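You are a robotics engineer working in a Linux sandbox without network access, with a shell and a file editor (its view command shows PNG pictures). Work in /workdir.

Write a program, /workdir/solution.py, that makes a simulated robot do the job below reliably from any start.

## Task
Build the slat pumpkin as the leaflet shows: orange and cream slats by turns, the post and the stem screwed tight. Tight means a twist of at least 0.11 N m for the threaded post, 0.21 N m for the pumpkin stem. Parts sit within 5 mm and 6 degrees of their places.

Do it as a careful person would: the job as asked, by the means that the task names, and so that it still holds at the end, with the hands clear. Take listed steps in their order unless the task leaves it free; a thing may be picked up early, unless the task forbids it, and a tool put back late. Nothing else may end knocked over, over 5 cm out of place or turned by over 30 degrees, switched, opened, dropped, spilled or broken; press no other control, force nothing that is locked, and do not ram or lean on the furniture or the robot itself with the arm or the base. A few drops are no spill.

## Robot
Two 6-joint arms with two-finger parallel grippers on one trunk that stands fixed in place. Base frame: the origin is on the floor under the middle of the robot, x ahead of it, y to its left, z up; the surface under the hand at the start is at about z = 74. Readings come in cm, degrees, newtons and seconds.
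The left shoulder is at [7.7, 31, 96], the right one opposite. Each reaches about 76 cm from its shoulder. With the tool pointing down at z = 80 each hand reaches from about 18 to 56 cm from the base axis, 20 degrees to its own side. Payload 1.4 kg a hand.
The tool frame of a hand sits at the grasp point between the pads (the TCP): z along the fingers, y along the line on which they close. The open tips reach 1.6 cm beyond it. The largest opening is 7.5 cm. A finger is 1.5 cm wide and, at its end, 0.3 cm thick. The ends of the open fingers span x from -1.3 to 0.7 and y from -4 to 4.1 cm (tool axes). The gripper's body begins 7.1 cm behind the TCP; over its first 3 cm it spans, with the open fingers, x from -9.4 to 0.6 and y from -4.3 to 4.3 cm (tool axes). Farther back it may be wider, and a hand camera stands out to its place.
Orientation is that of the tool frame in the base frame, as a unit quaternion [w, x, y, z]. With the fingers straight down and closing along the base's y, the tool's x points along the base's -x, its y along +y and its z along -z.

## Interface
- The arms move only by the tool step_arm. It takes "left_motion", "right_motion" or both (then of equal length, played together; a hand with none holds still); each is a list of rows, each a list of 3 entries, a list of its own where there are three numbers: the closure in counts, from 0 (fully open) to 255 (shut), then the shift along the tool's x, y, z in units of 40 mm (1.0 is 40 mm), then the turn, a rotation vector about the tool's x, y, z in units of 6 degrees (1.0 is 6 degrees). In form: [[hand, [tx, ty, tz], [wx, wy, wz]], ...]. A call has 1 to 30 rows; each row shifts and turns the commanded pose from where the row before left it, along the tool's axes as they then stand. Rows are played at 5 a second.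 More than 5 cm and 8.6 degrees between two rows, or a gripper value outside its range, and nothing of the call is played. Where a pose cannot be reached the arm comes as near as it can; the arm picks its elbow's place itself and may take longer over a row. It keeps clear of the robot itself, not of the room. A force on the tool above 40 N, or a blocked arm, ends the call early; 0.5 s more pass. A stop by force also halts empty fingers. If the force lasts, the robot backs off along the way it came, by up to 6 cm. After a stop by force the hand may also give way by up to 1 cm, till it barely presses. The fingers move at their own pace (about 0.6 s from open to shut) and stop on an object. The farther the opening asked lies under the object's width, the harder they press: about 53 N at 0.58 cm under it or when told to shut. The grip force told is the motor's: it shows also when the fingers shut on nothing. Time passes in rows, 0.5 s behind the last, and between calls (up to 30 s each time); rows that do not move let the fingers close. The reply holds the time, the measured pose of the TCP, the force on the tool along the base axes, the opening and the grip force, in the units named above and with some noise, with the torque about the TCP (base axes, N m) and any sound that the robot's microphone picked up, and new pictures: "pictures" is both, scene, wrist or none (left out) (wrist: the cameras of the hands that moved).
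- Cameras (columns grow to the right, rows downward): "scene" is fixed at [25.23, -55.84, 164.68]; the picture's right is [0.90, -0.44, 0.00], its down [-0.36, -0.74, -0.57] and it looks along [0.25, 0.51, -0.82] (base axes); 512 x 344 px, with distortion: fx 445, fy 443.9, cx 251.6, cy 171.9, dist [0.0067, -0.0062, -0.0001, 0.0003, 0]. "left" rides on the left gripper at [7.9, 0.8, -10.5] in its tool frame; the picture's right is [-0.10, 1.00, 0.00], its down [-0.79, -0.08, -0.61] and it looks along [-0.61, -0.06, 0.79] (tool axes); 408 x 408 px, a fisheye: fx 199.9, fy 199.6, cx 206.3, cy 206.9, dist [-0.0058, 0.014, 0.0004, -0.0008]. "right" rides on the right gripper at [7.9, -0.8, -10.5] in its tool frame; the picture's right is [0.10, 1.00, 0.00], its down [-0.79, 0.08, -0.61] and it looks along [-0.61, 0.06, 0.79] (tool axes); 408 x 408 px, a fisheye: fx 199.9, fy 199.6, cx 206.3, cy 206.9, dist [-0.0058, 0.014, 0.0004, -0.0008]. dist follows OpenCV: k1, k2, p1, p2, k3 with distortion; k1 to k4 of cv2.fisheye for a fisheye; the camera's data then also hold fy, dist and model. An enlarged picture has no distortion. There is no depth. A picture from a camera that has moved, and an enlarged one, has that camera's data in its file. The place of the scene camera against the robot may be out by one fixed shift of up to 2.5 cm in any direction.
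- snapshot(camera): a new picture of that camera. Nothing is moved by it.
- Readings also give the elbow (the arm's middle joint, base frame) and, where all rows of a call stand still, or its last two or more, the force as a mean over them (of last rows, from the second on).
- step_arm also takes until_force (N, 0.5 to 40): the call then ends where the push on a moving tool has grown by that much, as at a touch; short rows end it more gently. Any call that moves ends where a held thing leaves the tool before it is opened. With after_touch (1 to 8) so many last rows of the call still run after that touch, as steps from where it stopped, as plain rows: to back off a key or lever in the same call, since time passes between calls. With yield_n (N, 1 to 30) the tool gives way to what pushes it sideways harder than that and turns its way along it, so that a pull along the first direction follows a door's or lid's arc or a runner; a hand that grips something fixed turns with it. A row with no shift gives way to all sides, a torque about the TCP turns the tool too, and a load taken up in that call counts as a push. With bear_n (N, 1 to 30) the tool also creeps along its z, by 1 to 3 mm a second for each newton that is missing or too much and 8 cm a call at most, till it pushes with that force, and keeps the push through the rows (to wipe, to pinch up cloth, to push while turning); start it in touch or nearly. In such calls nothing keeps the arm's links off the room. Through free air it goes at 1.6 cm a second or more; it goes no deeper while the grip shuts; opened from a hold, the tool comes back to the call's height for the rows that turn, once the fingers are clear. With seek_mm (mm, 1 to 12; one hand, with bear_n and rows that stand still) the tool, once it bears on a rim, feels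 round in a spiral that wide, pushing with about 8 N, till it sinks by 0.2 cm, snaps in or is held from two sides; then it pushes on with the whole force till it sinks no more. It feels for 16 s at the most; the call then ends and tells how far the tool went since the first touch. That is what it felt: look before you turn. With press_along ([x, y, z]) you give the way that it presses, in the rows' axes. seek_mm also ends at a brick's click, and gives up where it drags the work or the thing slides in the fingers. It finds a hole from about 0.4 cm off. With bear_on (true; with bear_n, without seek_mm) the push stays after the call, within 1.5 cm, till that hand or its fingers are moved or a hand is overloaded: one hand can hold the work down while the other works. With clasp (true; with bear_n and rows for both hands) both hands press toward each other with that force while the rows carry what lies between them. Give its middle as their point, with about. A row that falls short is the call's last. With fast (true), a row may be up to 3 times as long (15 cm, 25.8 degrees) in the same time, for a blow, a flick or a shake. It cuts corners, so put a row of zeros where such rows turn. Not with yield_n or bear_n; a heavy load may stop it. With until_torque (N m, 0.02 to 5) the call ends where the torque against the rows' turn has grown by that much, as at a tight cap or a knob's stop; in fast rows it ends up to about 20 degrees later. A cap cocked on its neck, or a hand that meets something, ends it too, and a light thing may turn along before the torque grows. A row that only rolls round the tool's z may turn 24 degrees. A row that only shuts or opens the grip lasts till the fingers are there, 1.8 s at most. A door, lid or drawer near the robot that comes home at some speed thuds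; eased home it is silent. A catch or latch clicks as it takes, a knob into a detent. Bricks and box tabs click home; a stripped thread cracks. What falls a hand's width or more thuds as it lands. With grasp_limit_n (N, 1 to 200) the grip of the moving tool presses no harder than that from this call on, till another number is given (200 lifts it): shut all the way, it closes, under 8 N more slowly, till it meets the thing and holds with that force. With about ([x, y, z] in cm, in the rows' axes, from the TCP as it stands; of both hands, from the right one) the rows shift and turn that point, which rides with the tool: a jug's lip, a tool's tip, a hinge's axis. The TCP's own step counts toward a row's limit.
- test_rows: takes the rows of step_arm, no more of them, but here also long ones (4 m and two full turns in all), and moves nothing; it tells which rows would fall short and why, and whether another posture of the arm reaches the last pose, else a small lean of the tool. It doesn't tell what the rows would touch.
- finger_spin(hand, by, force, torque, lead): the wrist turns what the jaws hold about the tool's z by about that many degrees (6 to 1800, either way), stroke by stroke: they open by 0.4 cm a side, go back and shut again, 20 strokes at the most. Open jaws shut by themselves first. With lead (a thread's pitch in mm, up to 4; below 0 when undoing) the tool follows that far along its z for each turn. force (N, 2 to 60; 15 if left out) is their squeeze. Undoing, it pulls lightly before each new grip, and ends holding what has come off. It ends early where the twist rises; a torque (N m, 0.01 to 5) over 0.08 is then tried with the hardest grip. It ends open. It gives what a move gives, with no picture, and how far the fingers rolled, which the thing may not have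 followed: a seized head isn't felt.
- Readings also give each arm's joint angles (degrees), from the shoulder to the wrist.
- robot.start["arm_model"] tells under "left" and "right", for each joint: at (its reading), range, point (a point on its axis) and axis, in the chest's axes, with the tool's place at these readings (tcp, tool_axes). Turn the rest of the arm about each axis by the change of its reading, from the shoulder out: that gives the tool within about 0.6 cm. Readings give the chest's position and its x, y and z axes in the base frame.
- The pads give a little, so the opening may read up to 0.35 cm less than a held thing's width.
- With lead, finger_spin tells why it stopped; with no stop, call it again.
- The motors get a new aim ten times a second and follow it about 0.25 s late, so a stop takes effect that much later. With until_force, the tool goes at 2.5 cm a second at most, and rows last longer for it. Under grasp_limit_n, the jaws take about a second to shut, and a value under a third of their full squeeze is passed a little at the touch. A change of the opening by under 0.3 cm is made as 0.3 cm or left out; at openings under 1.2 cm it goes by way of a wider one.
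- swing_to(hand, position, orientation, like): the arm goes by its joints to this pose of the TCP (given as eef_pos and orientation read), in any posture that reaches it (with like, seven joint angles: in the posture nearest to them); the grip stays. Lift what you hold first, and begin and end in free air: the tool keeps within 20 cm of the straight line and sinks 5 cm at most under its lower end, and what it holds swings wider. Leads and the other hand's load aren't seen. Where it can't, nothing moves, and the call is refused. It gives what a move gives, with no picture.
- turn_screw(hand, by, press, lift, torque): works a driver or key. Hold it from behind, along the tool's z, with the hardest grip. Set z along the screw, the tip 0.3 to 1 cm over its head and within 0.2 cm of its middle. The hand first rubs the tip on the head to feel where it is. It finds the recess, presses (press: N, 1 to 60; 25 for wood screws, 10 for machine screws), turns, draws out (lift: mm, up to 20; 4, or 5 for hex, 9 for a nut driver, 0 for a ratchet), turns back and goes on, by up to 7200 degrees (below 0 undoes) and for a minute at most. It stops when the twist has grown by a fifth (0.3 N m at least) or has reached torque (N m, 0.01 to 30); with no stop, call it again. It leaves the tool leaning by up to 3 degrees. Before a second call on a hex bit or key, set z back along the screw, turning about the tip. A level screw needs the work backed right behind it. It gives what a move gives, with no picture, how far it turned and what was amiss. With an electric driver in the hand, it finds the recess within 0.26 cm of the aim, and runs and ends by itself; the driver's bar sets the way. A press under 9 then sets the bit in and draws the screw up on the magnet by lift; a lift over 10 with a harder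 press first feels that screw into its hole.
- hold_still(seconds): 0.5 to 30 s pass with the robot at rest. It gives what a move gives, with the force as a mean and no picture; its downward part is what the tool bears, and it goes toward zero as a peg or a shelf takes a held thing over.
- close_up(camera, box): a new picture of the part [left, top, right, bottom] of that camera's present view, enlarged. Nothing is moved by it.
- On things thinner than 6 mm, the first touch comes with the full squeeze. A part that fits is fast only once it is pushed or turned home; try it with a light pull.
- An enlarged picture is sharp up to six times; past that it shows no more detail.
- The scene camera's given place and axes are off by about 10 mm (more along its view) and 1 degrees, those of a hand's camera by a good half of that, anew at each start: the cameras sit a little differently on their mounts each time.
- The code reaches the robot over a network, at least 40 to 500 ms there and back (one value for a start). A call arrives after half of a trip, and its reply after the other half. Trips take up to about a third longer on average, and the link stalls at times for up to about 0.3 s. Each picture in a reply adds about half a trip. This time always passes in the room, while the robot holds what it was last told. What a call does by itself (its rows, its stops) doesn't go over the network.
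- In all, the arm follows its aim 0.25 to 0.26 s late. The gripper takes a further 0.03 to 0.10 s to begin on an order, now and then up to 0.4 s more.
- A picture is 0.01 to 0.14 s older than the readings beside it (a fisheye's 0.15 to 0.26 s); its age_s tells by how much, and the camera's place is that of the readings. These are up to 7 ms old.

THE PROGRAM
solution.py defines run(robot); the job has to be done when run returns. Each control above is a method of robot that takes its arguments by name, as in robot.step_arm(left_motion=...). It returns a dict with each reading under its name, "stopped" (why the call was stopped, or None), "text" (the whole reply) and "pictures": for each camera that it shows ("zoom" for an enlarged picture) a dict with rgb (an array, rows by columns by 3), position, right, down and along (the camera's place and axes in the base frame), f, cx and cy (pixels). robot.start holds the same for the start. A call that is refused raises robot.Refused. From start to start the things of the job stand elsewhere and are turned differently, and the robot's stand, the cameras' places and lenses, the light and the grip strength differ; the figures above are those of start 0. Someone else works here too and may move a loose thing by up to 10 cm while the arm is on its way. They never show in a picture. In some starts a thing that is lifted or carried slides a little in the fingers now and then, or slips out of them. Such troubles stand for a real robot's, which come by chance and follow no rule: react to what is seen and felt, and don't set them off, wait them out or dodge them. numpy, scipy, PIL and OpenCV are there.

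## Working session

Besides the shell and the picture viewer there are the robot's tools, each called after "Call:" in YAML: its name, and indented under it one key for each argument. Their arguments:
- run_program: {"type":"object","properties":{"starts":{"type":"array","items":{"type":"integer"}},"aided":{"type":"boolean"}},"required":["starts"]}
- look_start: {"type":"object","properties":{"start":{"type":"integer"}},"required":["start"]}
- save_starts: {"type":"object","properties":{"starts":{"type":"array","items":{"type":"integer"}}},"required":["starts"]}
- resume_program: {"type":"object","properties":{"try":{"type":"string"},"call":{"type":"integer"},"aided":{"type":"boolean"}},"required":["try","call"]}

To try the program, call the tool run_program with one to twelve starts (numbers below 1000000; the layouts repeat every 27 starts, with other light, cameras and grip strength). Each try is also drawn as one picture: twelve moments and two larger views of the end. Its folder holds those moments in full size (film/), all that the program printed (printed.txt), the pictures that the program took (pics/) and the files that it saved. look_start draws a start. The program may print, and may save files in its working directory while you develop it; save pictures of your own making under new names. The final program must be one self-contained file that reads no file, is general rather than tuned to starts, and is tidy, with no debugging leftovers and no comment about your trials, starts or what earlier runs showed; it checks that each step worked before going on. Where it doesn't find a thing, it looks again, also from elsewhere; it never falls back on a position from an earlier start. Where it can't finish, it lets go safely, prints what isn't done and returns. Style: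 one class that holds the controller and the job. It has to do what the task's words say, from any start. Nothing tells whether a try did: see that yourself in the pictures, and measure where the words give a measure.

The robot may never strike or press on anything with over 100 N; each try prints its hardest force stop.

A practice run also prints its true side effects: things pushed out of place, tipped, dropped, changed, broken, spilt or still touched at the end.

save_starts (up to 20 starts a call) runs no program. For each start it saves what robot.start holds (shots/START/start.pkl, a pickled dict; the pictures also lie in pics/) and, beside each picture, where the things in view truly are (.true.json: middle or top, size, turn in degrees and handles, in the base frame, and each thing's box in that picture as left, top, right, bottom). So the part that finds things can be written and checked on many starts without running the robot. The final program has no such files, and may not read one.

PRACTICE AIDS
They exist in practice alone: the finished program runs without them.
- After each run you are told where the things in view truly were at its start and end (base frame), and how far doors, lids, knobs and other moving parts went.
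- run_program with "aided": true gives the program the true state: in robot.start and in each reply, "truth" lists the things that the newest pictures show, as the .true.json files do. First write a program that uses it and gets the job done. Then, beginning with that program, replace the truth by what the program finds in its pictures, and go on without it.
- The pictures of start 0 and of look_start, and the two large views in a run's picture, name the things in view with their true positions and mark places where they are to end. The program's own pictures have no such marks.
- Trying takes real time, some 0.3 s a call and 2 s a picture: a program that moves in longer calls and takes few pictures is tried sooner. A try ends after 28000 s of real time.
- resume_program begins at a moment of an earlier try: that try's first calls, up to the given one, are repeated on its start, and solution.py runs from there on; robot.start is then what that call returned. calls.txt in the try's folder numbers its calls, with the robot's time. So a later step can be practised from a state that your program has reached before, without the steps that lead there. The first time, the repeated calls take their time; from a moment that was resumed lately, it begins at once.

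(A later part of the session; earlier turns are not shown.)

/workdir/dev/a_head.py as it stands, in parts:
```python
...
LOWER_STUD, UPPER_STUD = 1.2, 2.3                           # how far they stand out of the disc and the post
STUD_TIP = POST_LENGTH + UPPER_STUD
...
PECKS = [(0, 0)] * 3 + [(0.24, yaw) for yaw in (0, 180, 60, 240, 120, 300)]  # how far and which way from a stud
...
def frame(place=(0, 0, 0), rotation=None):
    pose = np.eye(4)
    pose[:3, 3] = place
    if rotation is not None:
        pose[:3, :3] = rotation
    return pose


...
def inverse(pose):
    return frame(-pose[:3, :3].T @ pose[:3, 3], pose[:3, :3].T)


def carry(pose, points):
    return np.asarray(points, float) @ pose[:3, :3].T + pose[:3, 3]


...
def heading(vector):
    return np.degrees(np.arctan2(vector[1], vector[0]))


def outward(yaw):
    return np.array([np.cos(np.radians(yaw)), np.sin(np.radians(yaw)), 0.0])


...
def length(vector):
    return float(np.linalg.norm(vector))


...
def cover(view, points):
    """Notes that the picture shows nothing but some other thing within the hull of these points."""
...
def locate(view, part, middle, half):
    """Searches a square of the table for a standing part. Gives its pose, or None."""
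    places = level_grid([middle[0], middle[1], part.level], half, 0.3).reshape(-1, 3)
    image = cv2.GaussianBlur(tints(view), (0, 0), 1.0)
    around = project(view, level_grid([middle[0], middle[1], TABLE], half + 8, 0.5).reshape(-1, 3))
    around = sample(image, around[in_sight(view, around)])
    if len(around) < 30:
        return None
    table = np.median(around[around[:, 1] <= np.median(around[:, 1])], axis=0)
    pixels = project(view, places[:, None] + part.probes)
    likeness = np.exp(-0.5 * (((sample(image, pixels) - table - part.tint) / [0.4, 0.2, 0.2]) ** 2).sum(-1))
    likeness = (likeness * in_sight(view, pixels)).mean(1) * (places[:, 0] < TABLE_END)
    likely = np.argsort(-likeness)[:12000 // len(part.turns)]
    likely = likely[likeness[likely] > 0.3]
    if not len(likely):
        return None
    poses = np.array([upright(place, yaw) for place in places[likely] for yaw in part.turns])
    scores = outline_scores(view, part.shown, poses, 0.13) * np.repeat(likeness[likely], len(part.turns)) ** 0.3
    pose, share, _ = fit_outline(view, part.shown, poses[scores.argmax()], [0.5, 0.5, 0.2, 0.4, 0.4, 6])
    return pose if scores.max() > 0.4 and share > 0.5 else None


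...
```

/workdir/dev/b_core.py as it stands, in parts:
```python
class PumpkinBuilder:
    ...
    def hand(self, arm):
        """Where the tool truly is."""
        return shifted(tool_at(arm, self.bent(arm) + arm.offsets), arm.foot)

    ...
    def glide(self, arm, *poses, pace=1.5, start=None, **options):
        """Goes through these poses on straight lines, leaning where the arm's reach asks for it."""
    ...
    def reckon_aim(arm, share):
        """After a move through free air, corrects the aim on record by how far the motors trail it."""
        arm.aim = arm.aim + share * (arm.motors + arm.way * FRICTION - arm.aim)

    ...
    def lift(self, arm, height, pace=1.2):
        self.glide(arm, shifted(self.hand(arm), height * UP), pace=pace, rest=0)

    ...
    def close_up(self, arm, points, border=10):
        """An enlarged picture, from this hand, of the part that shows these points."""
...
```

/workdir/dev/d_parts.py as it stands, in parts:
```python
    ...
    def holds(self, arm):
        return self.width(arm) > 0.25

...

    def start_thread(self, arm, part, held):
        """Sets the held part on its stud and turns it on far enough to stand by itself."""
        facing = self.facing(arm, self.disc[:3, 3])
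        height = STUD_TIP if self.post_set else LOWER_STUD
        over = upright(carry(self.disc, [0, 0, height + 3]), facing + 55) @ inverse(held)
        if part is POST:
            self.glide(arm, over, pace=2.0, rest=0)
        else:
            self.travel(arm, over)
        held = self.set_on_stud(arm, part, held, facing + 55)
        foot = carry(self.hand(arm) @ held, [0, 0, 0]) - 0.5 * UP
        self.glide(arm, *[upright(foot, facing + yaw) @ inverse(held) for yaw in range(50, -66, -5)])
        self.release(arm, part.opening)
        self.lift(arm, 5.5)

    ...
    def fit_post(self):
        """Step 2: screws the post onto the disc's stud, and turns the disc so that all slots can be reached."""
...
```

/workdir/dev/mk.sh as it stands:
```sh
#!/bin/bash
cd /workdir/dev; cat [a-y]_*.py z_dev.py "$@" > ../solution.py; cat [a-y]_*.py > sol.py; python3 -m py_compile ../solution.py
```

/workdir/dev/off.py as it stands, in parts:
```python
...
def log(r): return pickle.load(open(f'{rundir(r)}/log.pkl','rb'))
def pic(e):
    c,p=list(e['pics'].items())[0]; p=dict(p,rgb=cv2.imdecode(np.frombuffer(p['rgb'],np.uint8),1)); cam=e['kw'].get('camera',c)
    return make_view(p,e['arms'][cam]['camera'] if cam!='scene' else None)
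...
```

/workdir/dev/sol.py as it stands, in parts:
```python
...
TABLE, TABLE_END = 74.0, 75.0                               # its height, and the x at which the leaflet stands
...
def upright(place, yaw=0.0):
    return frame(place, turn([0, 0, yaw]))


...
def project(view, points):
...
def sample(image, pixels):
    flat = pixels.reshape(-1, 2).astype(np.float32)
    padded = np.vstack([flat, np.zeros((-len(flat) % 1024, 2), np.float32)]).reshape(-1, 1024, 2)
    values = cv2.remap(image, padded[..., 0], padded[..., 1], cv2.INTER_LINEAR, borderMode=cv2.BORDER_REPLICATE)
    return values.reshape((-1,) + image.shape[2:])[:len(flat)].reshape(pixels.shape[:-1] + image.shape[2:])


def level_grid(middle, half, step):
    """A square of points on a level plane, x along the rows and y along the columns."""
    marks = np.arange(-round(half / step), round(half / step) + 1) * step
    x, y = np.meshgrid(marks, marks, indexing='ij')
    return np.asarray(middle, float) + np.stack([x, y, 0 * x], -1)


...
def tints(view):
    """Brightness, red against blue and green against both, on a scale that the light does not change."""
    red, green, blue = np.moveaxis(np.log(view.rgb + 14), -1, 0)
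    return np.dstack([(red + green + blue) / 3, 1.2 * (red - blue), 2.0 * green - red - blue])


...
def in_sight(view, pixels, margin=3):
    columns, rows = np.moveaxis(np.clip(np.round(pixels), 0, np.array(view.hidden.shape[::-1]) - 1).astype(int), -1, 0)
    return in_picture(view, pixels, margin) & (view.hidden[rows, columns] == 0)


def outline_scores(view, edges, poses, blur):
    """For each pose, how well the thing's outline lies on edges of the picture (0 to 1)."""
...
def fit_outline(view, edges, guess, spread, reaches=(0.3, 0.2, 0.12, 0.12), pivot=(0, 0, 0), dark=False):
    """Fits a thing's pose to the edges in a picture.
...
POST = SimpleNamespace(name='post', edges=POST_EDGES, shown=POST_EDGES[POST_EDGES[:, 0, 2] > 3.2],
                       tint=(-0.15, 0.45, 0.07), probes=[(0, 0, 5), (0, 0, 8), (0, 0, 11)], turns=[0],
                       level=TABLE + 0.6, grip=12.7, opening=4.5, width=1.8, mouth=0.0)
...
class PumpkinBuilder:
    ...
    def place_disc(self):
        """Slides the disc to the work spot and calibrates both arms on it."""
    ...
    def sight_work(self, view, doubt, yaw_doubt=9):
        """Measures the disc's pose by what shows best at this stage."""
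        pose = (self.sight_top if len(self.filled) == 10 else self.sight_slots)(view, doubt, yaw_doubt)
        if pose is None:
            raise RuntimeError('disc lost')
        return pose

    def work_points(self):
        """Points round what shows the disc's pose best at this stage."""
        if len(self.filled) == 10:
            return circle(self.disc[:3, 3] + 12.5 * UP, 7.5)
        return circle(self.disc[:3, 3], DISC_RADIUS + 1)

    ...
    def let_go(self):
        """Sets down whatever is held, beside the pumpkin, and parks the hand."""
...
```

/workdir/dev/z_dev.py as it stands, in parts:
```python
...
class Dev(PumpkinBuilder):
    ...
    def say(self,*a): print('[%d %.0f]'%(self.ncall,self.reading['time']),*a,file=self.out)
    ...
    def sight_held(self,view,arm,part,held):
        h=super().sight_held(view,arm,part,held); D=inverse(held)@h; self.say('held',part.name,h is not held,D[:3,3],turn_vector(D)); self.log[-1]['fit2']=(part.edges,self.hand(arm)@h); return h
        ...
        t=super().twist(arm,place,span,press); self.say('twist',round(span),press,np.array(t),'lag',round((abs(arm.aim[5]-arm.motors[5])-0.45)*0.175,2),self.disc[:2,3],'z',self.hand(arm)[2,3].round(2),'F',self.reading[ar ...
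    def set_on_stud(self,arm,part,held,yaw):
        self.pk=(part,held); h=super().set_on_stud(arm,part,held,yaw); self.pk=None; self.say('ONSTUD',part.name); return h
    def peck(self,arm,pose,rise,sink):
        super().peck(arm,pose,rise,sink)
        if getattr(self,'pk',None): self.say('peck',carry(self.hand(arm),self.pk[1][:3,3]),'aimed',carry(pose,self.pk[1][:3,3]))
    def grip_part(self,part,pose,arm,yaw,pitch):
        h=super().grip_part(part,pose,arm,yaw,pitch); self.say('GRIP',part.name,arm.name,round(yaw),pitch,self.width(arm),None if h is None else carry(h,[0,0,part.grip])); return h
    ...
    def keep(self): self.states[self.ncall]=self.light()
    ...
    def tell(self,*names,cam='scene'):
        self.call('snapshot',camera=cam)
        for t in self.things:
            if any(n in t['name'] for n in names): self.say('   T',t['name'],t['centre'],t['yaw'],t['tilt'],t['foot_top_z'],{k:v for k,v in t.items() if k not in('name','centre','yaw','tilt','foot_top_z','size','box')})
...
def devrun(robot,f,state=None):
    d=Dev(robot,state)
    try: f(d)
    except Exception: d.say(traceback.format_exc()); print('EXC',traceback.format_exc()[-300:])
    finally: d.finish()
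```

```bash
cd /workdir/dev; cat > t40.py <<'E'
from off import *
import sys
r=sys.argv[1]; a,b=int(sys.argv[2]),int(sys.argv[3]); n=sys.argv[4]; names=sys.argv[5:] or ['post','disc']
for e in log(r):
    if a<=e['n']<=b and 'time' in e['reply']:
        R=e['reply']; H=e['arms'][n]['hand']
        t=' '.join(f"{x['name'][-4:]} {x['centre']} y{x['yaw']} t{x['tilt']} {x['foot_top_z'][0]}" for x in R.get('truth') or [] if any(k in x['name'] for k in names))
        print(e['n'],len(e['kw'].get(n+'_motion',[])),H[:3,3],'yaw',round(heading(H[:3,2]-H[:3,0])),'p',round(np.degrees(np.arccos(-H[2,2]))),'w',R[n+'_width'],'F',R[n+'_force'],'Mz',R[n+'_moment'][2],R['stopped'] or '',t)
E
python3 t40.py 028_start1 84 103 left; python3 t40.py 028_start0 92 100 left;  python3 t40.py 028_start13 97 112 left; python3 t40.py 028_start21 86 93 left
```

```text
84 1 [33.29 -0.05 91.89] yaw 9 p 33 w 1.76 F [3.2, -3.4, 0.3] Mz -0.04  disc [33.6, 0.0, 75.8] y16.0 t0 74.0 post [33.5, 0.1, 85.9] y-72.0 t3 78.2
85 9 [33.41 -0.33 91.2 ] yaw 8 p 33 w 1.76 F [-0.4, -3.2, 8.7] Mz -0.01  disc [33.6, 0.0, 75.8] y16.0 t0 74.0 post [33.5, -0.1, 85.3] y-73.0 t2 77.6
86 2 [32.98  0.07 92.  ] yaw 9 p 33 w 1.76 F [-0.6, 1.1, -3.3] Mz -0.01  disc [33.6, 0.0, 75.8] y16.0 t0 74.0 post [33.0, 0.2, 86.1] y-73.0 t1 78.4
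87 9 [32.93  0.05 91.16] yaw 8 p 33 w 1.76 F [0.5, -2.8, 9.8] Mz 0.0  disc [33.6, 0.0, 75.8] y16.0 t0 74.0 post [33.0, 0.2, 85.2] y-73.0 t1 77.6
88 2 [32.99  0.03 92.26] yaw 8 p 33 w 1.76 F [-0.7, -0.2, -2.4] Mz -0.03  disc [33.6, 0.0, 75.8] y16.0 t0 74.0 post [33.0, 0.2, 86.3] y-73.0 t1 78.6
89 10 [33.19 -0.14 91.15] yaw 8 p 33 w 1.76 F [-1.0, -1.9, 9.5] Mz 0.01  disc [33.6, 0.0, 75.8] y16.0 t0 74.0 post [33.1, 0.1, 85.3] y-74.0 t1 77.6
90 2 [33.09 -0.13 92.14] yaw 8 p 33 w 1.76 F [-0.2, 0.0, -2.1] Mz 0.01  disc [33.6, 0.0, 75.8] y16.0 t0 74.0 post [33.0, 0.1, 86.2] y-73.0 t2 78.5
91 10 [33.17 -0.24 91.16] yaw 7 p 33 w 1.76 F [-0.6, -2.4, 8.6] Mz 0.02  disc [33.6, 0.0, 75.8] y16.0 t0 74.0 post [33.0, -0.1, 85.3] y-74.0 t1 77.6
92 2 [33.09  0.12 91.86] yaw 9 p 33 w 1.76 F [0.1, 1.9, -2.6] Mz -0.07  disc [33.6, 0.0, 75.8] y16.0 t0 74.0 post [32.9, 0.3, 85.9] y-73.0 t2 78.2
93 9 [33.14 -0.17 91.17] yaw 8 p 33 w 1.76 F [1.3, -3.6, 9.5] Mz 0.05  disc [33.6, 0.0, 75.8] y16.0 t0 74.0 post [32.9, 0.0, 85.3] y-74.0 t2 77.6
94 2 [33.08  0.12 91.93] yaw 8 p 33 w 1.76 F [1.0, -0.7, -3.8] Mz 0.05  disc [33.6, 0.0, 75.8] y16.0 t0 74.0 post [32.8, 0.3, 86.0] y-73.0 t3 78.3
95 9 [33.28  0.05 91.19] yaw 8 p 34 w 1.76 F [0.9, -3.1, 9.0] Mz 0.01  disc [33.6, 0.0, 75.8] y16.0 t0 74.0 post [33.0, 0.2, 85.3] y-74.0 t3 77.6
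96 2 [32.94  0.08 92.22] yaw 9 p 33 w 1.76 F [1.6, -2.4, -1.7] Mz -0.04  disc [33.6, 0.0, 75.8] y16.0 t0 74.0 post [32.5, 0.2, 86.3] y-73.0 t4 78.6
97 10 [32.88 -0.05 90.06] yaw 8 p 33 w 1.76 F [0.6, -0.2, 1.7] Mz -0.01  disc [33.6, 0.0, 75.8] y16.0 t0 74.0 post [32.5, 0.1, 84.1] y-73.0 t4 76.4
98 25 [33.28  0.4  89.87] yaw -112 p 33 w 1.76 F [-3.4, 2.0, 0.0] Mz 0.07  disc [33.6, 0.0, 75.8] y16.0 t0 74.0 post [33.4, 0.8, 84.1] y167.0 t5 76.4
99 3 [33.27  0.37 90.02] yaw -112 p 33 w 1.76 F [-0.6, -0.1, -1.3] Mz 0.02  disc [33.6, 0.0, 75.8] y16.0 t0 74.0 post [33.4, 0.8, 84.2] y167.0 t5 76.5
100 1 [33.28  0.38 90.02] yaw -112 p 33 w 4.46 F [0.3, -1.1, -0.8] Mz 0.02  disc [33.6, 0.0, 75.8] y16.0 t0 74.0 post [33.5, 1.0, 84.1] y167.0 t3 76.4
101 2 [33.28  0.38 90.02] yaw -112 p 33 w 4.46 F [0.3, -0.4, 0.5] Mz 0.02  disc [33.6, 0.0, 75.8] y16.0 t0 74.0 post [33.9, 1.5, 84.1] y167.0 t2 76.4
102 5 [33.39  0.57 95.73] yaw -111 p 32 w 4.46 F [-0.3, 0.8, -1.6] Mz -0.07  disc [33.6, 0.0, 75.8] y16.0 t0 74.0 post [33.9, 1.4, 84.1] y167.0 t1 76.4
103 11 [33.74  0.12 95.08] yaw -76 p 1 w 3.76 F [-3.7, 3.5, -1.6] Mz -0.04  disc [33.6, 0.0, 75.8] y16.0 t0 74.0 post [33.8, 1.3, 84.0] y167.0 t0 76.4
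92 1 [33.2   0.42 93.02] yaw 7 p 26 w 1.78 F [-3.0, 1.8, -1.0] Mz 0.03  disc [33.2, 0.4, 75.8] y-18.0 t0 74.0 post [33.0, 0.3, 87.5] y-78.0 t3 79.8
93 9 [33.13  0.38 90.93] yaw 7 p 26 w 1.78 F [-0.1, -0.5, 0.6] Mz -0.03  disc [33.2, 0.4, 75.8] y-18.0 t0 74.0 post [32.9, 0.3, 85.4] y-78.0 t3 77.7
94 25 [32.63 -0.04 90.7 ] yaw -113 p 26 w 1.78 F [-1.0, 0.4, -0.7] Mz 0.04  disc [33.2, 0.4, 75.8] y-18.0 t0 74.0 post [33.0, 0.4, 85.3] y162.0 t3 77.6
95 3 [32.58 -0.1  90.75] yaw -113 p 26 w 1.78 F [-0.3, -0.5, -1.0] Mz 0.0  disc [33.2, 0.4, 75.8] y-18.0 t0 74.0 post [33.0, 0.4, 85.3] y162.0 t3 77.6
96 1 [32.58 -0.1  90.75] yaw -113 p 26 w 4.46 F [-0.5, 0.7, -1.2] Mz 0.0  disc [33.2, 0.4, 75.8] y-18.0 t0 74.0 post [33.5, 9.9, 77.1] y-178.0 t97 74.8
97 2 [32.59 -0.11 90.76] yaw -113 p 26 w 4.46 F [-0.6, 1.2, -1.7] Mz 0.0  disc [33.2, 0.4, 75.8] y-18.0 t0 74.0 post [33.3, 9.8, 76.7] y-167.0 t108 73.0
98 5 [32.76  0.02 96.33] yaw -113 p 25 w 4.46 F [-0.3, 0.6, -3.2] Mz -0.02  disc [33.2, 0.4, 75.8] y-18.0 t0 74.0 post [33.3, 9.8, 76.7] y-167.0 t108 73.0
99 10 [33.18  0.49 95.02] yaw -77 p 0 w 3.78 F [-2.3, 4.1, -1.5] Mz -0.04  disc [33.2, 0.4, 75.8] y-18.0 t0 74.0 post [33.3, 9.8, 76.7] y-167.0 t108 73.0
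97 2 [33.79 -0.34 92.93] yaw 6 p 28 w 1.75 F [-3.6, 2.9, -2.6] Mz 0.08  disc [32.9, -0.4, 75.8] y-91.0 t0 74.0 post [32.8, -0.5, 86.7] y-77.0 t6 79.0
98 10 [33.84 -0.37 91.47] yaw 6 p 28 w 1.75 F [-1.0, -1.7, 8.4] Mz 0.0  disc [32.9, -0.4, 75.8] y-91.0 t0 74.0 post [32.9, -0.5, 85.3] y-77.0 t7 77.6
99 2 [33.77 -0.37 92.67] yaw 6 p 28 w 1.75 F [0.5, -0.6, -2.6] Mz 0.04  disc [32.9, -0.4, 75.8] y-91.0 t0 74.0 post [32.8, -0.4, 86.4] y-77.0 t7 78.7
100 9 [33.81 -0.39 91.49] yaw 6 p 28 w 1.75 F [1.3, -2.5, 7.0] Mz -0.01  disc [33.0, -0.4, 75.8] y-91.0 t0 74.0 post [32.8, -0.5, 85.3] y-77.0 t7 77.6
101 2 [33.84 -0.34 92.59] yaw 6 p 28 w 1.75 F [0.6, -1.5, -3.3] Mz 0.06  disc [33.0, -0.4, 75.8] y-91.0 t0 74.0 post [32.8, -0.5, 86.4] y-77.0 t7 78.7
102 9 [33.87 -0.32 91.49] yaw 5 p 28 w 1.75 F [3.0, -3.2, 9.3] Mz -0.01  disc [33.0, -0.4, 75.8] y-91.0 t0 74.0 post [32.8, -0.4, 85.3] y-78.0 t8 77.6
103 2 [34.13 -0.22 92.7 ] yaw 6 p 28 w 1.75 F [-1.8, 2.4, -0.7] Mz -0.04  disc [33.0, -0.4, 75.8] y-91.0 t0 74.0 post [33.0, -0.3, 86.5] y-77.0 t8 78.7
104 9 [34.14 -0.21 91.46] yaw 6 p 28 w 1.75 F [1.8, -3.1, 7.6] Mz 0.03  disc [33.0, -0.4, 75.8] y-91.0 t0 74.0 post [33.0, -0.3, 85.3] y-77.0 t8 77.6
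105 2 [33.68  0.04 92.33] yaw 6 p 28 w 1.75 F [0.2, 0.6, -3.1] Mz -0.03  disc [33.0, -0.4, 75.8] y-91.0 t0 74.0 post [32.5, 0.0, 86.1] y-77.0 t8 78.4
106 9 [33.59 -0.23 90.49] yaw 6 p 28 w 1.75 F [0.0, -0.7, 1.5] Mz 0.0  disc [33.0, -0.4, 75.8] y-91.0 t0 74.0 post [32.4, -0.3, 84.3] y-77.0 t8 76.6
107 25 [32.06 -1.24 90.23] yaw -114 p 27 w 1.75 F [-4.2, 2.5, 0.3] Mz 0.07  disc [33.0, -0.5, 75.8] y-91.0 t0 74.0 post [32.4, -0.1, 84.1] y164.0 t9 76.4
108 3 [31.95 -1.33 90.27] yaw -114 p 27 w 1.75 F [-0.5, -0.8, -0.1] Mz 0.0  disc [33.0, -0.5, 75.8] y-91.0 t0 74.0 post [32.4, -0.1, 84.1] y164.0 t9 76.4
109 1 [31.93 -1.34 90.27] yaw -114 p 27 w 4.53 F [-1.4, 0.1, 0.2] Mz -0.01  disc [33.0, -0.5, 75.8] y-91.0 t0 74.0 post [25.3, -5.1, 76.8] y120.0 t108 73.3
110 2 [31.93 -1.35 90.27] yaw -114 p 27 w 4.53 F [1.1, 0.7, -0.5] Mz -0.01  disc [33.0, -0.5, 75.8] y-91.0 t0 74.0 post [10.2, 0.2, 33.5] y115.0 t170 25.7
111 5 [32.02 -1.4  95.92] yaw -114 p 27 w 4.53 F [-0.2, 0.6, -2.3] Mz -0.05  disc [33.0, -0.5, 75.8] y-91.0 t0 74.0 post [8.7, 8.3, 14.9] y21.0 t90 13.9
112 11 [33.14 -0.45 94.69] yaw -77 p 1 w 3.84 F [-3.3, 4.4, -1.2] Mz -0.04  disc [33.0, -0.5, 75.8] y-91.0 t0 74.0 post [8.7, 8.3, 14.9] y21.0 t90 13.9
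86 1 [33.07  1.13 92.42] yaw 9 p 29 w 1.78 F [-3.3, 6.0, -3.3] Mz -0.04  disc [33.3, 0.7, 75.8] y94.0 t0 74.0 post [33.0, 1.1, 87.2] y-76.0 t1 79.5
87 10 [32.95  0.95 90.48] yaw 9 p 28 w 1.78 F [-0.3, 0.0, 4.4] Mz -0.02  disc [33.3, 0.7, 75.8] y94.0 t0 74.0 post [32.9, 0.9, 85.2] y-76.0 t0 77.6
88 25 [33.22  1.43 90.34] yaw -112 p 28 w 1.78 F [-4.2, 1.4, -0.6] Mz 0.02  disc [33.3, 0.7, 75.8] y94.0 t0 74.0 post [33.1, 1.4, 85.3] y163.0 t0 77.6
89 3 [33.11  1.57 90.37] yaw -112 p 28 w 1.78 F [1.6, -0.9, -1.3] Mz -0.03  disc [33.3, 0.7, 75.8] y94.0 t0 74.0 post [33.0, 1.6, 85.3] y163.0 t1 77.6
90 1 [33.09  1.55 90.38] yaw -112 p 28 w 4.48 F [2.3, -1.9, 0.3] Mz -0.02  disc [33.3, 0.7, 75.8] y94.0 t0 74.0 post [31.0, 9.9, 76.8] y-158.0 t107 73.4
91 2 [33.1   1.56 90.4 ] yaw -112 p 28 w 4.48 F [3.3, -2.6, 0.2] Mz -0.01  disc [33.3, 0.7, 75.8] y94.0 t0 74.0 post [31.1, 9.7, 76.8] y-158.0 t109 73.3
92 5 [33.08  1.99 96.19] yaw -112 p 27 w 4.48 F [0.4, 0.1, -2.3] Mz -0.05  disc [33.3, 0.7, 75.8] y94.0 t0 74.0 post [31.1, 9.7, 76.8] y-158.0 t109 73.3
93 11 [33.35  1.02 95.06] yaw -76 p 0 w 3.77 F [-3.1, 5.2, -1.5] Mz -0.01  disc [33.3, 0.7, 75.8] y94.0 t0 74.0 post [31.1, 9.7, 76.8] y-158.0 t109 73.3
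```

```bash
cd /workdir/dev; cat > t41.py <<'E'
from off import *
import sol
def loc(view, part, middle, half):
    places = level_grid([middle[0], middle[1], part.level], half, 0.3).reshape(-1, 3)
    image = cv2.GaussianBlur(tints(view), (0, 0), 1.0)
    around = project(view, level_grid([middle[0], middle[1], TABLE], half + 8, 0.5).reshape(-1, 3))
    around = sample(image, around[in_sight(view, around)])
    table = np.median(around[around[:, 1] <= np.median(around[:, 1])], axis=0)
    pixels = project(view, places[:, None] + part.probes)
    likeness = np.exp(-0.5 * (((sample(image, pixels) - table - part.tint) / [0.4, 0.2, 0.2]) ** 2).sum(-1))
    likeness = (likeness * in_sight(view, pixels)).mean(1) * (places[:, 0] < TABLE_END)
    b=likeness.argmax(); print('table',table,'max like',likeness.max(), sample(image,pixels[b])-table)
    likely = np.argsort(-likeness)[:12000 // len(part.turns)]
    likely = likely[likeness[likely] > 0.3]
    if not len(likely): return None
    poses = np.array([upright(place, yaw) for place in places[likely] for yaw in part.turns])
    scores = outline_scores(view, part.shown, poses, 0.13) * np.repeat(likeness[likely], len(part.turns)) ** 0.3
    pose, share, _ = fit_outline(view, part.shown, poses[scores.argmax()], [0.5, 0.5, 0.2, 0.4, 0.4, 6])
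    print(scores.max(),share,pose[:3,3])
for r,ns,m in (('028_start0',(71,74,78,81),(62.4,25.4)),('028_start13',(72,75,83,86),(62.6,15.6)),('028_start1',(70,73),(62.2,20.7)),('028_start21',(72,75),(62.4,25.4))):
    L={e['n']:e for e in log(r)}
    for n in ns:
        print(r,n); loc(pic(L[n]),POST,m,2.0)
E
python3 t41.py
```

```text
028_start0 71
table [4.77 0.1  0.03] max like 0.9128788050051272 [[-0.08  0.5   0.08]
 [-0.02  0.37  0.04]
 [ 0.01  0.48  0.09]]
0.5578178444868495 0.8351648351648352 [62.29 25.48 74.35]
028_start0 74
table [4.74 0.11 0.03] max like 0.9232865450883606 [[-0.04  0.51  0.07]
 [-0.03  0.48  0.06]
 [-0.05  0.52  0.08]]
0.5137523607162793 0.8666666666666667 [62.36 25.39 74.25]
028_start0 78
table [4.73 0.1  0.03] max like 0.9227458741209097 [[-0.05  0.52  0.1 ]
 [-0.04  0.44  0.06]
 [-0.01  0.51  0.07]]
0.5678366729200393 0.8 [62.23 25.54 74.37]
028_start0 81
table [4.7  0.1  0.03] max like 0.9343711095640028 [[-0.06  0.5   0.06]
 [-0.01  0.41  0.06]
 [-0.04  0.49  0.09]]
0.4444890379621426 0.8555555555555555 [62.36 25.35 74.23]
028_start13 72
table [4.91 0.02 0.01] max like 0.9238530362791629 [[-0.23  0.53  0.09]
 [-0.18  0.51  0.09]
 [-0.    0.46  0.1 ]]
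0.6100650301087785 0.8444444444444444 [62.7  15.74 74.28]
028_start13 75
table [4.89 0.02 0.01] max like 0.9632573241893052 [[-0.05  0.5   0.08]
 [-0.06  0.43  0.06]
 [-0.14  0.49  0.08]]
0.4916715656162354 0.7802197802197802 [62.54 15.69 74.23]
028_start13 83
table [4.9  0.02 0.01] max like 0.9206797345051952 [[-0.14  0.46  0.07]
 [-0.13  0.34  0.04]
 [-0.06  0.37  0.07]]
0.6057892872258347 0.8777777777777778 [62.64 15.69 74.26]
028_start13 86
table [4.88 0.02 0.01] max like 0.9733504974603172 [[-0.16  0.49  0.08]
 [-0.15  0.51  0.09]
 [-0.13  0.43  0.07]]
0.42332151252916134 0.8241758241758241 [62.48 15.54 74.22]
028_start1 70
table [4.92 0.09 0.02] max like 0.9733260652440512 [[-0.19  0.51  0.07]
 [-0.17  0.45  0.05]
 [-0.2   0.49  0.07]]
0.5890863912649273 0.8131868131868132 [62.13 20.84 74.25]
028_start1 73
table [4.9  0.09 0.02] max like 0.9412410505948899 [[-0.21  0.53  0.06]
 [-0.18  0.48  0.06]
 [-0.17  0.52  0.06]]
0.5307184632018752 0.7888888888888889 [62.23 20.62 74.13]
028_start21 72
table [4.8  0.   0.03] max like 0.9891531156383633 [[-0.21  0.46  0.06]
 [-0.15  0.44  0.08]
 [-0.09  0.45  0.09]]
0.6321382729658562 0.7472527472527473 [62.51 25.56 74.51]
028_start21 75
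table [4.86 0.01 0.04] max like 0.989901557079088 [[-0.14  0.47  0.04]
 [-0.15  0.48  0.08]
 [-0.13  0.43  0.06]]
0.4823105612122802 0.8 [62.39 25.73 74.14]
```

```bash
cd /workdir/dev; python3 - <<'E'
s=open('d_parts.py').read()
a=s.index("    def set_on_stud"); b=s.index("    def start_thread")
s=s[:a]+'''    def sight_mating(self, arm, part, held):
        """Measures the held part and the free stud in one picture.

        Gives the part's pose in the tool's frame, and the place of its foot when it just touches the stud.
        """
        if not self.holds(arm):
            raise RuntimeError(f'the {part.name} slipped out')
        view = self.close_up(arm, np.vstack([self.work_points(), carry(self.hand(arm) @ held, part.edges[:, 0])]), 6)
        held = self.sight_held(view, arm, part, held)
        cover(view, carry(self.hand(arm) @ held, part.edges[:, 0]))
        return held, carry(self.sight_work(view, 1.6), [0, 0, (STUD_TIP if self.post_set else LOWER_STUD) - part.mouth])

    def set_on_stud(self, arm, part, held, yaw):
        """Pecks at the free stud with the held part, turned to this yaw, till it is seen to have sunk onto it.

        Gives the part's pose in the tool's frame.
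        """
        height = STUD_TIP if self.post_set else LOWER_STUD
        self.glide(arm, upright(carry(self.disc, [0, 0, height + 1.5]), yaw) @ inverse(held), rest=2)
        self.reckon_aim(arm, 0.5)
        (held, seat), bias = self.sight_mating(arm, part, held), np.zeros(3)
        for distance, way in 2 * PECKS:
            aimed = seat + distance * outward(way)
            self.peck(arm, upright(aimed + bias, yaw) @ inverse(held), 1.3, 0.8)
            bias += 0.8 * (aimed - carry(self.hand(arm) @ held, [0, 0, 0])) * [1, 1, 0]
            held, seat = self.sight_mating(arm, part, held)
            miss = carry(self.hand(arm) @ held, [0, 0, 0]) - seat
            if miss[2] < -0.4 and length(miss[:2]) < 0.45:
                return held
            if miss[2] < -0.2:
                self.lift(arm, 0.6 - miss[2], pace=0.5)
        raise RuntimeError(f'the {part.name} did not go onto its stud')

'''+s[b:]
open('d_parts.py','w').write(s)
s=open('a_head.py').read()
s=s.replace("    return pose if scores.max() > 0.4 and share > 0.5 else None","    return pose if share > 0.5 and outline_scores(view, part.shown, [pose], 0.13)[0] > 0.42 else None")
open('a_head.py','w').write(s)
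s=open('z_dev.py').read()
s=s.replace("    def grip_part(","""    def sight_mating(self,arm,part,held):
        h,seat=super().sight_mating(arm,part,held); P=self.hand(arm)@h
        if getattr(self,'pk',None): self.pk=(part,h)
        tr=''
        t=[v for k,v in self.truth.items() if part.name in k]; q=self.truth.get('slotted disc')
        if t and q: tr=('T',np.array(t[0]['centre'][:2])-q['centre'][:2],t[0]['tilt'],t[0]['foot_top_z'][0])
        self.say('mate miss',P[:3,3]-seat,'mid',(carry(P,[0,0,part.edges[:,0,2].max()/2])-seat)[:2],'lean',np.degrees(P[:2,2]),*tr); return h,seat
    def grip_part(""")
open('z_dev.py','w').write(s)
E
cat > e24.py <<'E'
def job(d):
    d.place_disc(); d.say('STEP post'); d.keep(); d.fit_post(); d.tell('disc','post'); d.let_go()
def run(robot): devrun(robot,job)
E
./mk.sh e24.py; cat > t42.py <<'E'
from off import *
for r,ns,m in (('028_start0',(71,74,78,81),(62.4,25.4)),('028_start13',(72,75,83,86),(62.6,15.6)),('028_start1',(70,73),(62.2,20.7)),('028_start21',(72,75),(62.4,25.4))):
    L={e['n']:e for e in log(r)}
    for n in ns:
        v=pic(L[n]); p=locate(v,POST,m,2.0); print(r,n,p[:3,3],outline_scores(v,POST.shown,[p],0.13))
E
python3 t42.py
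```

```text
028_start0 71 [62.29 25.48 74.35] [0.74]
028_start0 74 [62.36 25.39 74.25] [0.79]
028_start0 78 [62.23 25.54 74.37] [0.75]
028_start0 81 [62.36 25.35 74.23] [0.81]
028_start13 72 [62.7  15.74 74.28] [0.75]
028_start13 75 [62.54 15.69 74.23] [0.74]
028_start13 83 [62.64 15.69 74.26] [0.78]
028_start13 86 [62.48 15.54 74.22] [0.76]
028_start1 70 [62.13 20.84 74.25] [0.73]
028_start1 73 [62.23 20.62 74.13] [0.69]
028_start21 72 [62.51 25.56 74.51] [0.73]
028_start21 75 [62.39 25.73 74.14] [0.72]
```

```bash
cd /workdir/dev; sed -i 's/\[pose\], 0.13)\[0\] > 0.42/[pose], 0.13)[0] > 0.5/' a_head.py; ./mk.sh e24.py
```

```text
(no output)
```

Call:
run_program:
  starts: [0,1,13,21]
  aided: true

```text
start 0: the program ran to its end; ended at 460 s after 246 calls; force stops 0; side effects: none; picture: runs/029_start0/film.png
truly, at the start (base frame, cm): slotted disc middle [55.1, 7.0, 75.8], turned -20.0 degrees; orange pumpkin slat middle [50.5, 38.7, 81.7], turned 0.0 degrees; cream pumpkin slat middle [50.5, 34.6, 81.7], turned 0.0 degrees; orange pumpkin slat middle [50.5, -16.4, 81.7], turned 0.0 degrees; cream pumpkin slat middle [50.5, 26.4, 81.7], turned 0.0 degrees; orange pumpkin slat middle [50.5, 30.5, 81.7], turned 0.0 degrees; cream pumpkin slat middle [50.5, -12.3, 81.7], turned 0.0 degrees; orange pumpkin slat middle [50.5, 22.3, 81.7], turned 0.0 degrees; cream pumpkin slat middle [50.5, -28.7, 81.7], turned 0.0 degrees; orange pumpkin slat middle [50.5, -24.6, 81.7], turned 0.0 degrees; cream pumpkin slat middle [50.5, -20.5, 81.7], turned 0.0 degrees; leaf cap middle [54.0, -35.3, 75.1], turned -166.0 degrees; threaded post middle [62.5, 25.0, 82.2], turned -90.0 degrees; pumpkin stem middle [68.1, 14.3, 76.4], turned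 -114.0 degrees; cone pick middle [22.5, -61.5, 78.1], turned -90.0 degrees; rose pick middle [30.8, -61.4, 77.0], turned -90.0 degrees
truly, at the end (base frame, cm): slotted disc middle [32.1, 0.5, 75.8], turned -127.0 degrees; orange pumpkin slat middle [50.5, 38.7, 81.7], turned 0.0 degrees; cream pumpkin slat middle [50.5, 34.6, 81.7], turned 0.0 degrees; orange pumpkin slat middle [50.5, -16.4, 81.7], turned 0.0 degrees; cream pumpkin slat middle [50.5, 26.4, 81.7], turned 0.0 degrees; orange pumpkin slat middle [50.5, 30.5, 81.7], turned 0.0 degrees; cream pumpkin slat middle [50.5, -12.3, 81.7], turned 0.0 degrees; orange pumpkin slat middle [50.5, 22.3, 81.7], turned 0.0 degrees; cream pumpkin slat middle [50.5, -28.7, 81.7], turned 0.0 degrees; orange pumpkin slat middle [50.5, -24.6, 81.7], turned 0.0 degrees; cream pumpkin slat middle [50.5, -20.5, 81.7], turned 0.0 degrees; leaf cap middle [54.0, -35.3, 75.1], turned -166.0 degrees; threaded post middle [32.1, 0.5, 84.1], turned 170.0 degrees; pumpkin stem middle [68.1, 14.3, 76.4], turned -114.0 degrees; cone pick middle [22.5, -61.5, 78.1], turned -90.0 degrees; rose pick middle [30.8, -61.4, 77.0], turned -90.0 degrees

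start 1: the program ran to its end; ended at 427 s after 231 calls; force stops 0; side effects: none; picture: runs/029_start1/film.png
truly, at the start (base frame, cm): slotted disc middle [57.4, 0.0, 75.8], turned 2.0 degrees; orange pumpkin slat middle [50.5, 33.7, 81.7], turned 0.0 degrees; cream pumpkin slat middle [50.5, 29.6, 81.7], turned 0.0 degrees; orange pumpkin slat middle [50.5, -21.4, 81.7], turned 0.0 degrees; cream pumpkin slat middle [50.5, 21.4, 81.7], turned 0.0 degrees; orange pumpkin slat middle [50.5, 25.5, 81.7], turned 0.0 degrees; cream pumpkin slat middle [50.5, -17.3, 81.7], turned 0.0 degrees; orange pumpkin slat middle [50.5, 17.3, 81.7], turned 0.0 degrees; cream pumpkin slat middle [50.5, -33.7, 81.7], turned 0.0 degrees; orange pumpkin slat middle [50.5, -29.6, 81.7], turned 0.0 degrees; cream pumpkin slat middle [50.5, -25.5, 81.7], turned 0.0 degrees; leaf cap middle [63.7, -14.1, 75.1], turned -9.0 degrees; threaded post middle [62.5, 20.0, 82.2], turned -90.0 degrees; pumpkin stem middle [69.3, 2.8, 76.4], turned -97.0 degrees; bow tie joiner middle [45.5, 46.9, 75.6], turned -90.0 degrees; bow tie joiner middle [45.5, 53.3, 75.6], turned -90.0 degrees
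truly, at the end (base frame, cm): slotted disc middle [31.4, -0.1, 75.8], turned 91.0 degrees; orange pumpkin slat middle [50.5, 33.7, 81.7], turned 0.0 degrees; cream pumpkin slat middle [50.5, 29.6, 81.7], turned 0.0 degrees; orange pumpkin slat middle [50.5, -21.4, 81.7], turned 0.0 degrees; cream pumpkin slat middle [50.5, 21.4, 81.7], turned 0.0 degrees; orange pumpkin slat middle [50.5, 25.5, 81.7], turned 0.0 degrees; cream pumpkin slat middle [50.5, -17.3, 81.7], turned 0.0 degrees; orange pumpkin slat middle [50.5, 17.3, 81.7], turned 0.0 degrees; cream pumpkin slat middle [50.5, -33.7, 81.7], turned 0.0 degrees; orange pumpkin slat middle [50.5, -29.6, 81.7], turned 0.0 degrees; cream pumpkin slat middle [50.5, -25.5, 81.7], turned 0.0 degrees; leaf cap middle [63.7, -14.1, 75.1], turned -9.0 degrees; threaded post middle [31.4, -0.1, 84.1], turned 2.0 degrees; pumpkin stem middle [69.3, 2.8, 76.4], turned -97.0 degrees; bow tie joiner middle [45.5, 46.9, 75.6], turned -90.0 degrees; bow tie joiner middle [45.5, 53.3, 75.6], turned -90.0 degrees

start 13: the program ran to its end; ended at 425 s after 244 calls; force stops 0; side effects: none; picture: runs/029_start13/film.png
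truly, at the start (base frame, cm): slotted disc middle [50.9, -5.5, 75.8], turned -77.0 degrees; orange pumpkin slat middle [50.5, 28.7, 81.7], turned 0.0 degrees; cream pumpkin slat middle [50.5, 24.6, 81.7], turned 0.0 degrees; orange pumpkin slat middle [50.5, -26.4, 81.7], turned 0.0 degrees; cream pumpkin slat middle [50.5, 16.4, 81.7], turned 0.0 degrees; orange pumpkin slat middle [50.5, 20.5, 81.7], turned 0.0 degrees; cream pumpkin slat middle [50.5, -22.3, 81.7], turned 0.0 degrees; orange pumpkin slat middle [50.5, 12.3, 81.7], turned 0.0 degrees; cream pumpkin slat middle [50.5, -38.7, 81.7], turned 0.0 degrees; orange pumpkin slat middle [50.5, -34.6, 81.7], turned 0.0 degrees; cream pumpkin slat middle [50.5, -30.5, 81.7], turned 0.0 degrees; leaf cap middle [67.6, -6.2, 75.1], turned -89.0 degrees; threaded post middle [62.5, 15.0, 82.2], turned -90.0 degrees; pumpkin stem middle [65.1, 4.7, 76.4], turned -45.0 degrees; bow tie joiner middle [45.5, 41.9, 75.6], turned -90.0 degrees; bow tie joiner middle [45.5, 48.3, 75.6], turned -90.0 degrees
truly, at the end (base frame, cm): slotted disc middle [31.5, -0.3, 75.8], turned -21.0 degrees; orange pumpkin slat middle [50.5, 28.7, 81.7], turned 0.0 degrees; cream pumpkin slat middle [50.5, 24.6, 81.7], turned 0.0 degrees; orange pumpkin slat middle [50.5, -26.4, 81.7], turned 0.0 degrees; cream pumpkin slat middle [50.5, 16.4, 81.7], turned 0.0 degrees; orange pumpkin slat middle [50.5, 20.5, 81.7], turned 0.0 degrees; cream pumpkin slat middle [50.5, -22.3, 81.7], turned 0.0 degrees; orange pumpkin slat middle [50.5, 12.3, 81.7], turned 0.0 degrees; cream pumpkin slat middle [50.5, -38.7, 81.7], turned 0.0 degrees; orange pumpkin slat middle [50.5, -34.6, 81.7], turned 0.0 degrees; cream pumpkin slat middle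 [50.5, -30.5, 81.7], turned 0.0 degrees; leaf cap middle [67.6, -6.2, 75.1], turned -89.0 degrees; threaded post middle [31.5, -0.3, 84.1], turned -3.0 degrees; pumpkin stem middle [65.1, 4.7, 76.4], turned -45.0 degrees; bow tie joiner middle [45.5, 41.9, 75.6], turned -90.0 degrees; bow tie joiner middle [45.5, 48.3, 75.6], turned -90.0 degrees

start 21: the program ran to its end; ended at 452 s after 256 calls; force stops 0; side effects: none; picture: runs/029_start21/film.png
truly, at the start (base frame, cm): slotted disc middle [41.8, 12.5, 75.8], turned 95.0 degrees; orange pumpkin slat middle [50.5, 38.7, 81.7], turned 0.0 degrees; cream pumpkin slat middle [50.5, 34.6, 81.7], turned 0.0 degrees; orange pumpkin slat middle [50.5, -16.4, 81.7], turned 0.0 degrees; cream pumpkin slat middle [50.5, 26.4, 81.7], turned 0.0 degrees; orange pumpkin slat middle [50.5, 30.5, 81.7], turned 0.0 degrees; cream pumpkin slat middle [50.5, -12.3, 81.7], turned 0.0 degrees; orange pumpkin slat middle [50.5, 22.3, 81.7], turned 0.0 degrees; cream pumpkin slat middle [50.5, -28.7, 81.7], turned 0.0 degrees; orange pumpkin slat middle [50.5, -24.6, 81.7], turned 0.0 degrees; cream pumpkin slat middle [50.5, -20.5, 81.7], turned 0.0 degrees; leaf cap middle [65.7, -19.3, 75.1], turned 86.0 degrees; threaded post middle [62.5, 25.0, 82.2], turned -90.0 degrees; pumpkin stem middle [58.7, 15.9, 76.4], turned 67.0 degrees; cone pick middle [22.5, -61.5, 78.1], turned -90.0 degrees; rose pick middle [30.8, -61.4, 77.0], turned -90.0 degrees
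truly, at the end (base frame, cm): slotted disc middle [31.5, -0.1, 75.8], turned 159.0 degrees; orange pumpkin slat middle [50.5, 38.7, 81.7], turned 0.0 degrees; cream pumpkin slat middle [50.5, 34.6, 81.7], turned 0.0 degrees; orange pumpkin slat middle [50.5, -16.4, 81.7], turned 0.0 degrees; cream pumpkin slat middle [50.5, 26.4, 81.7], turned 0.0 degrees; orange pumpkin slat middle [50.5, 30.5, 81.7], turned 0.0 degrees; cream pumpkin slat middle [50.5, -12.3, 81.7], turned 0.0 degrees; orange pumpkin slat middle [50.5, 22.3, 81.7], turned 0.0 degrees; cream pumpkin slat middle [50.5, -28.7, 81.7], turned 0.0 degrees; orange pumpkin slat middle [50.5, -24.6, 81.7], turned 0.0 degrees; cream pumpkin slat middle [50.5, -20.5, 81.7], turned 0.0 degrees; leaf cap middle [65.7, -19.3, 75.1], turned 86.0 degrees; threaded post middle [31.5, -0.1, 84.1], turned -11.0 degrees; pumpkin stem middle [58.7, 15.9, 76.4], turned 67.0 degrees; cone pick middle [22.5, -61.5, 78.1], turned -90.0 degrees; rose pick middle [30.8, -61.4, 77.0], turned -90.0 degrees
```

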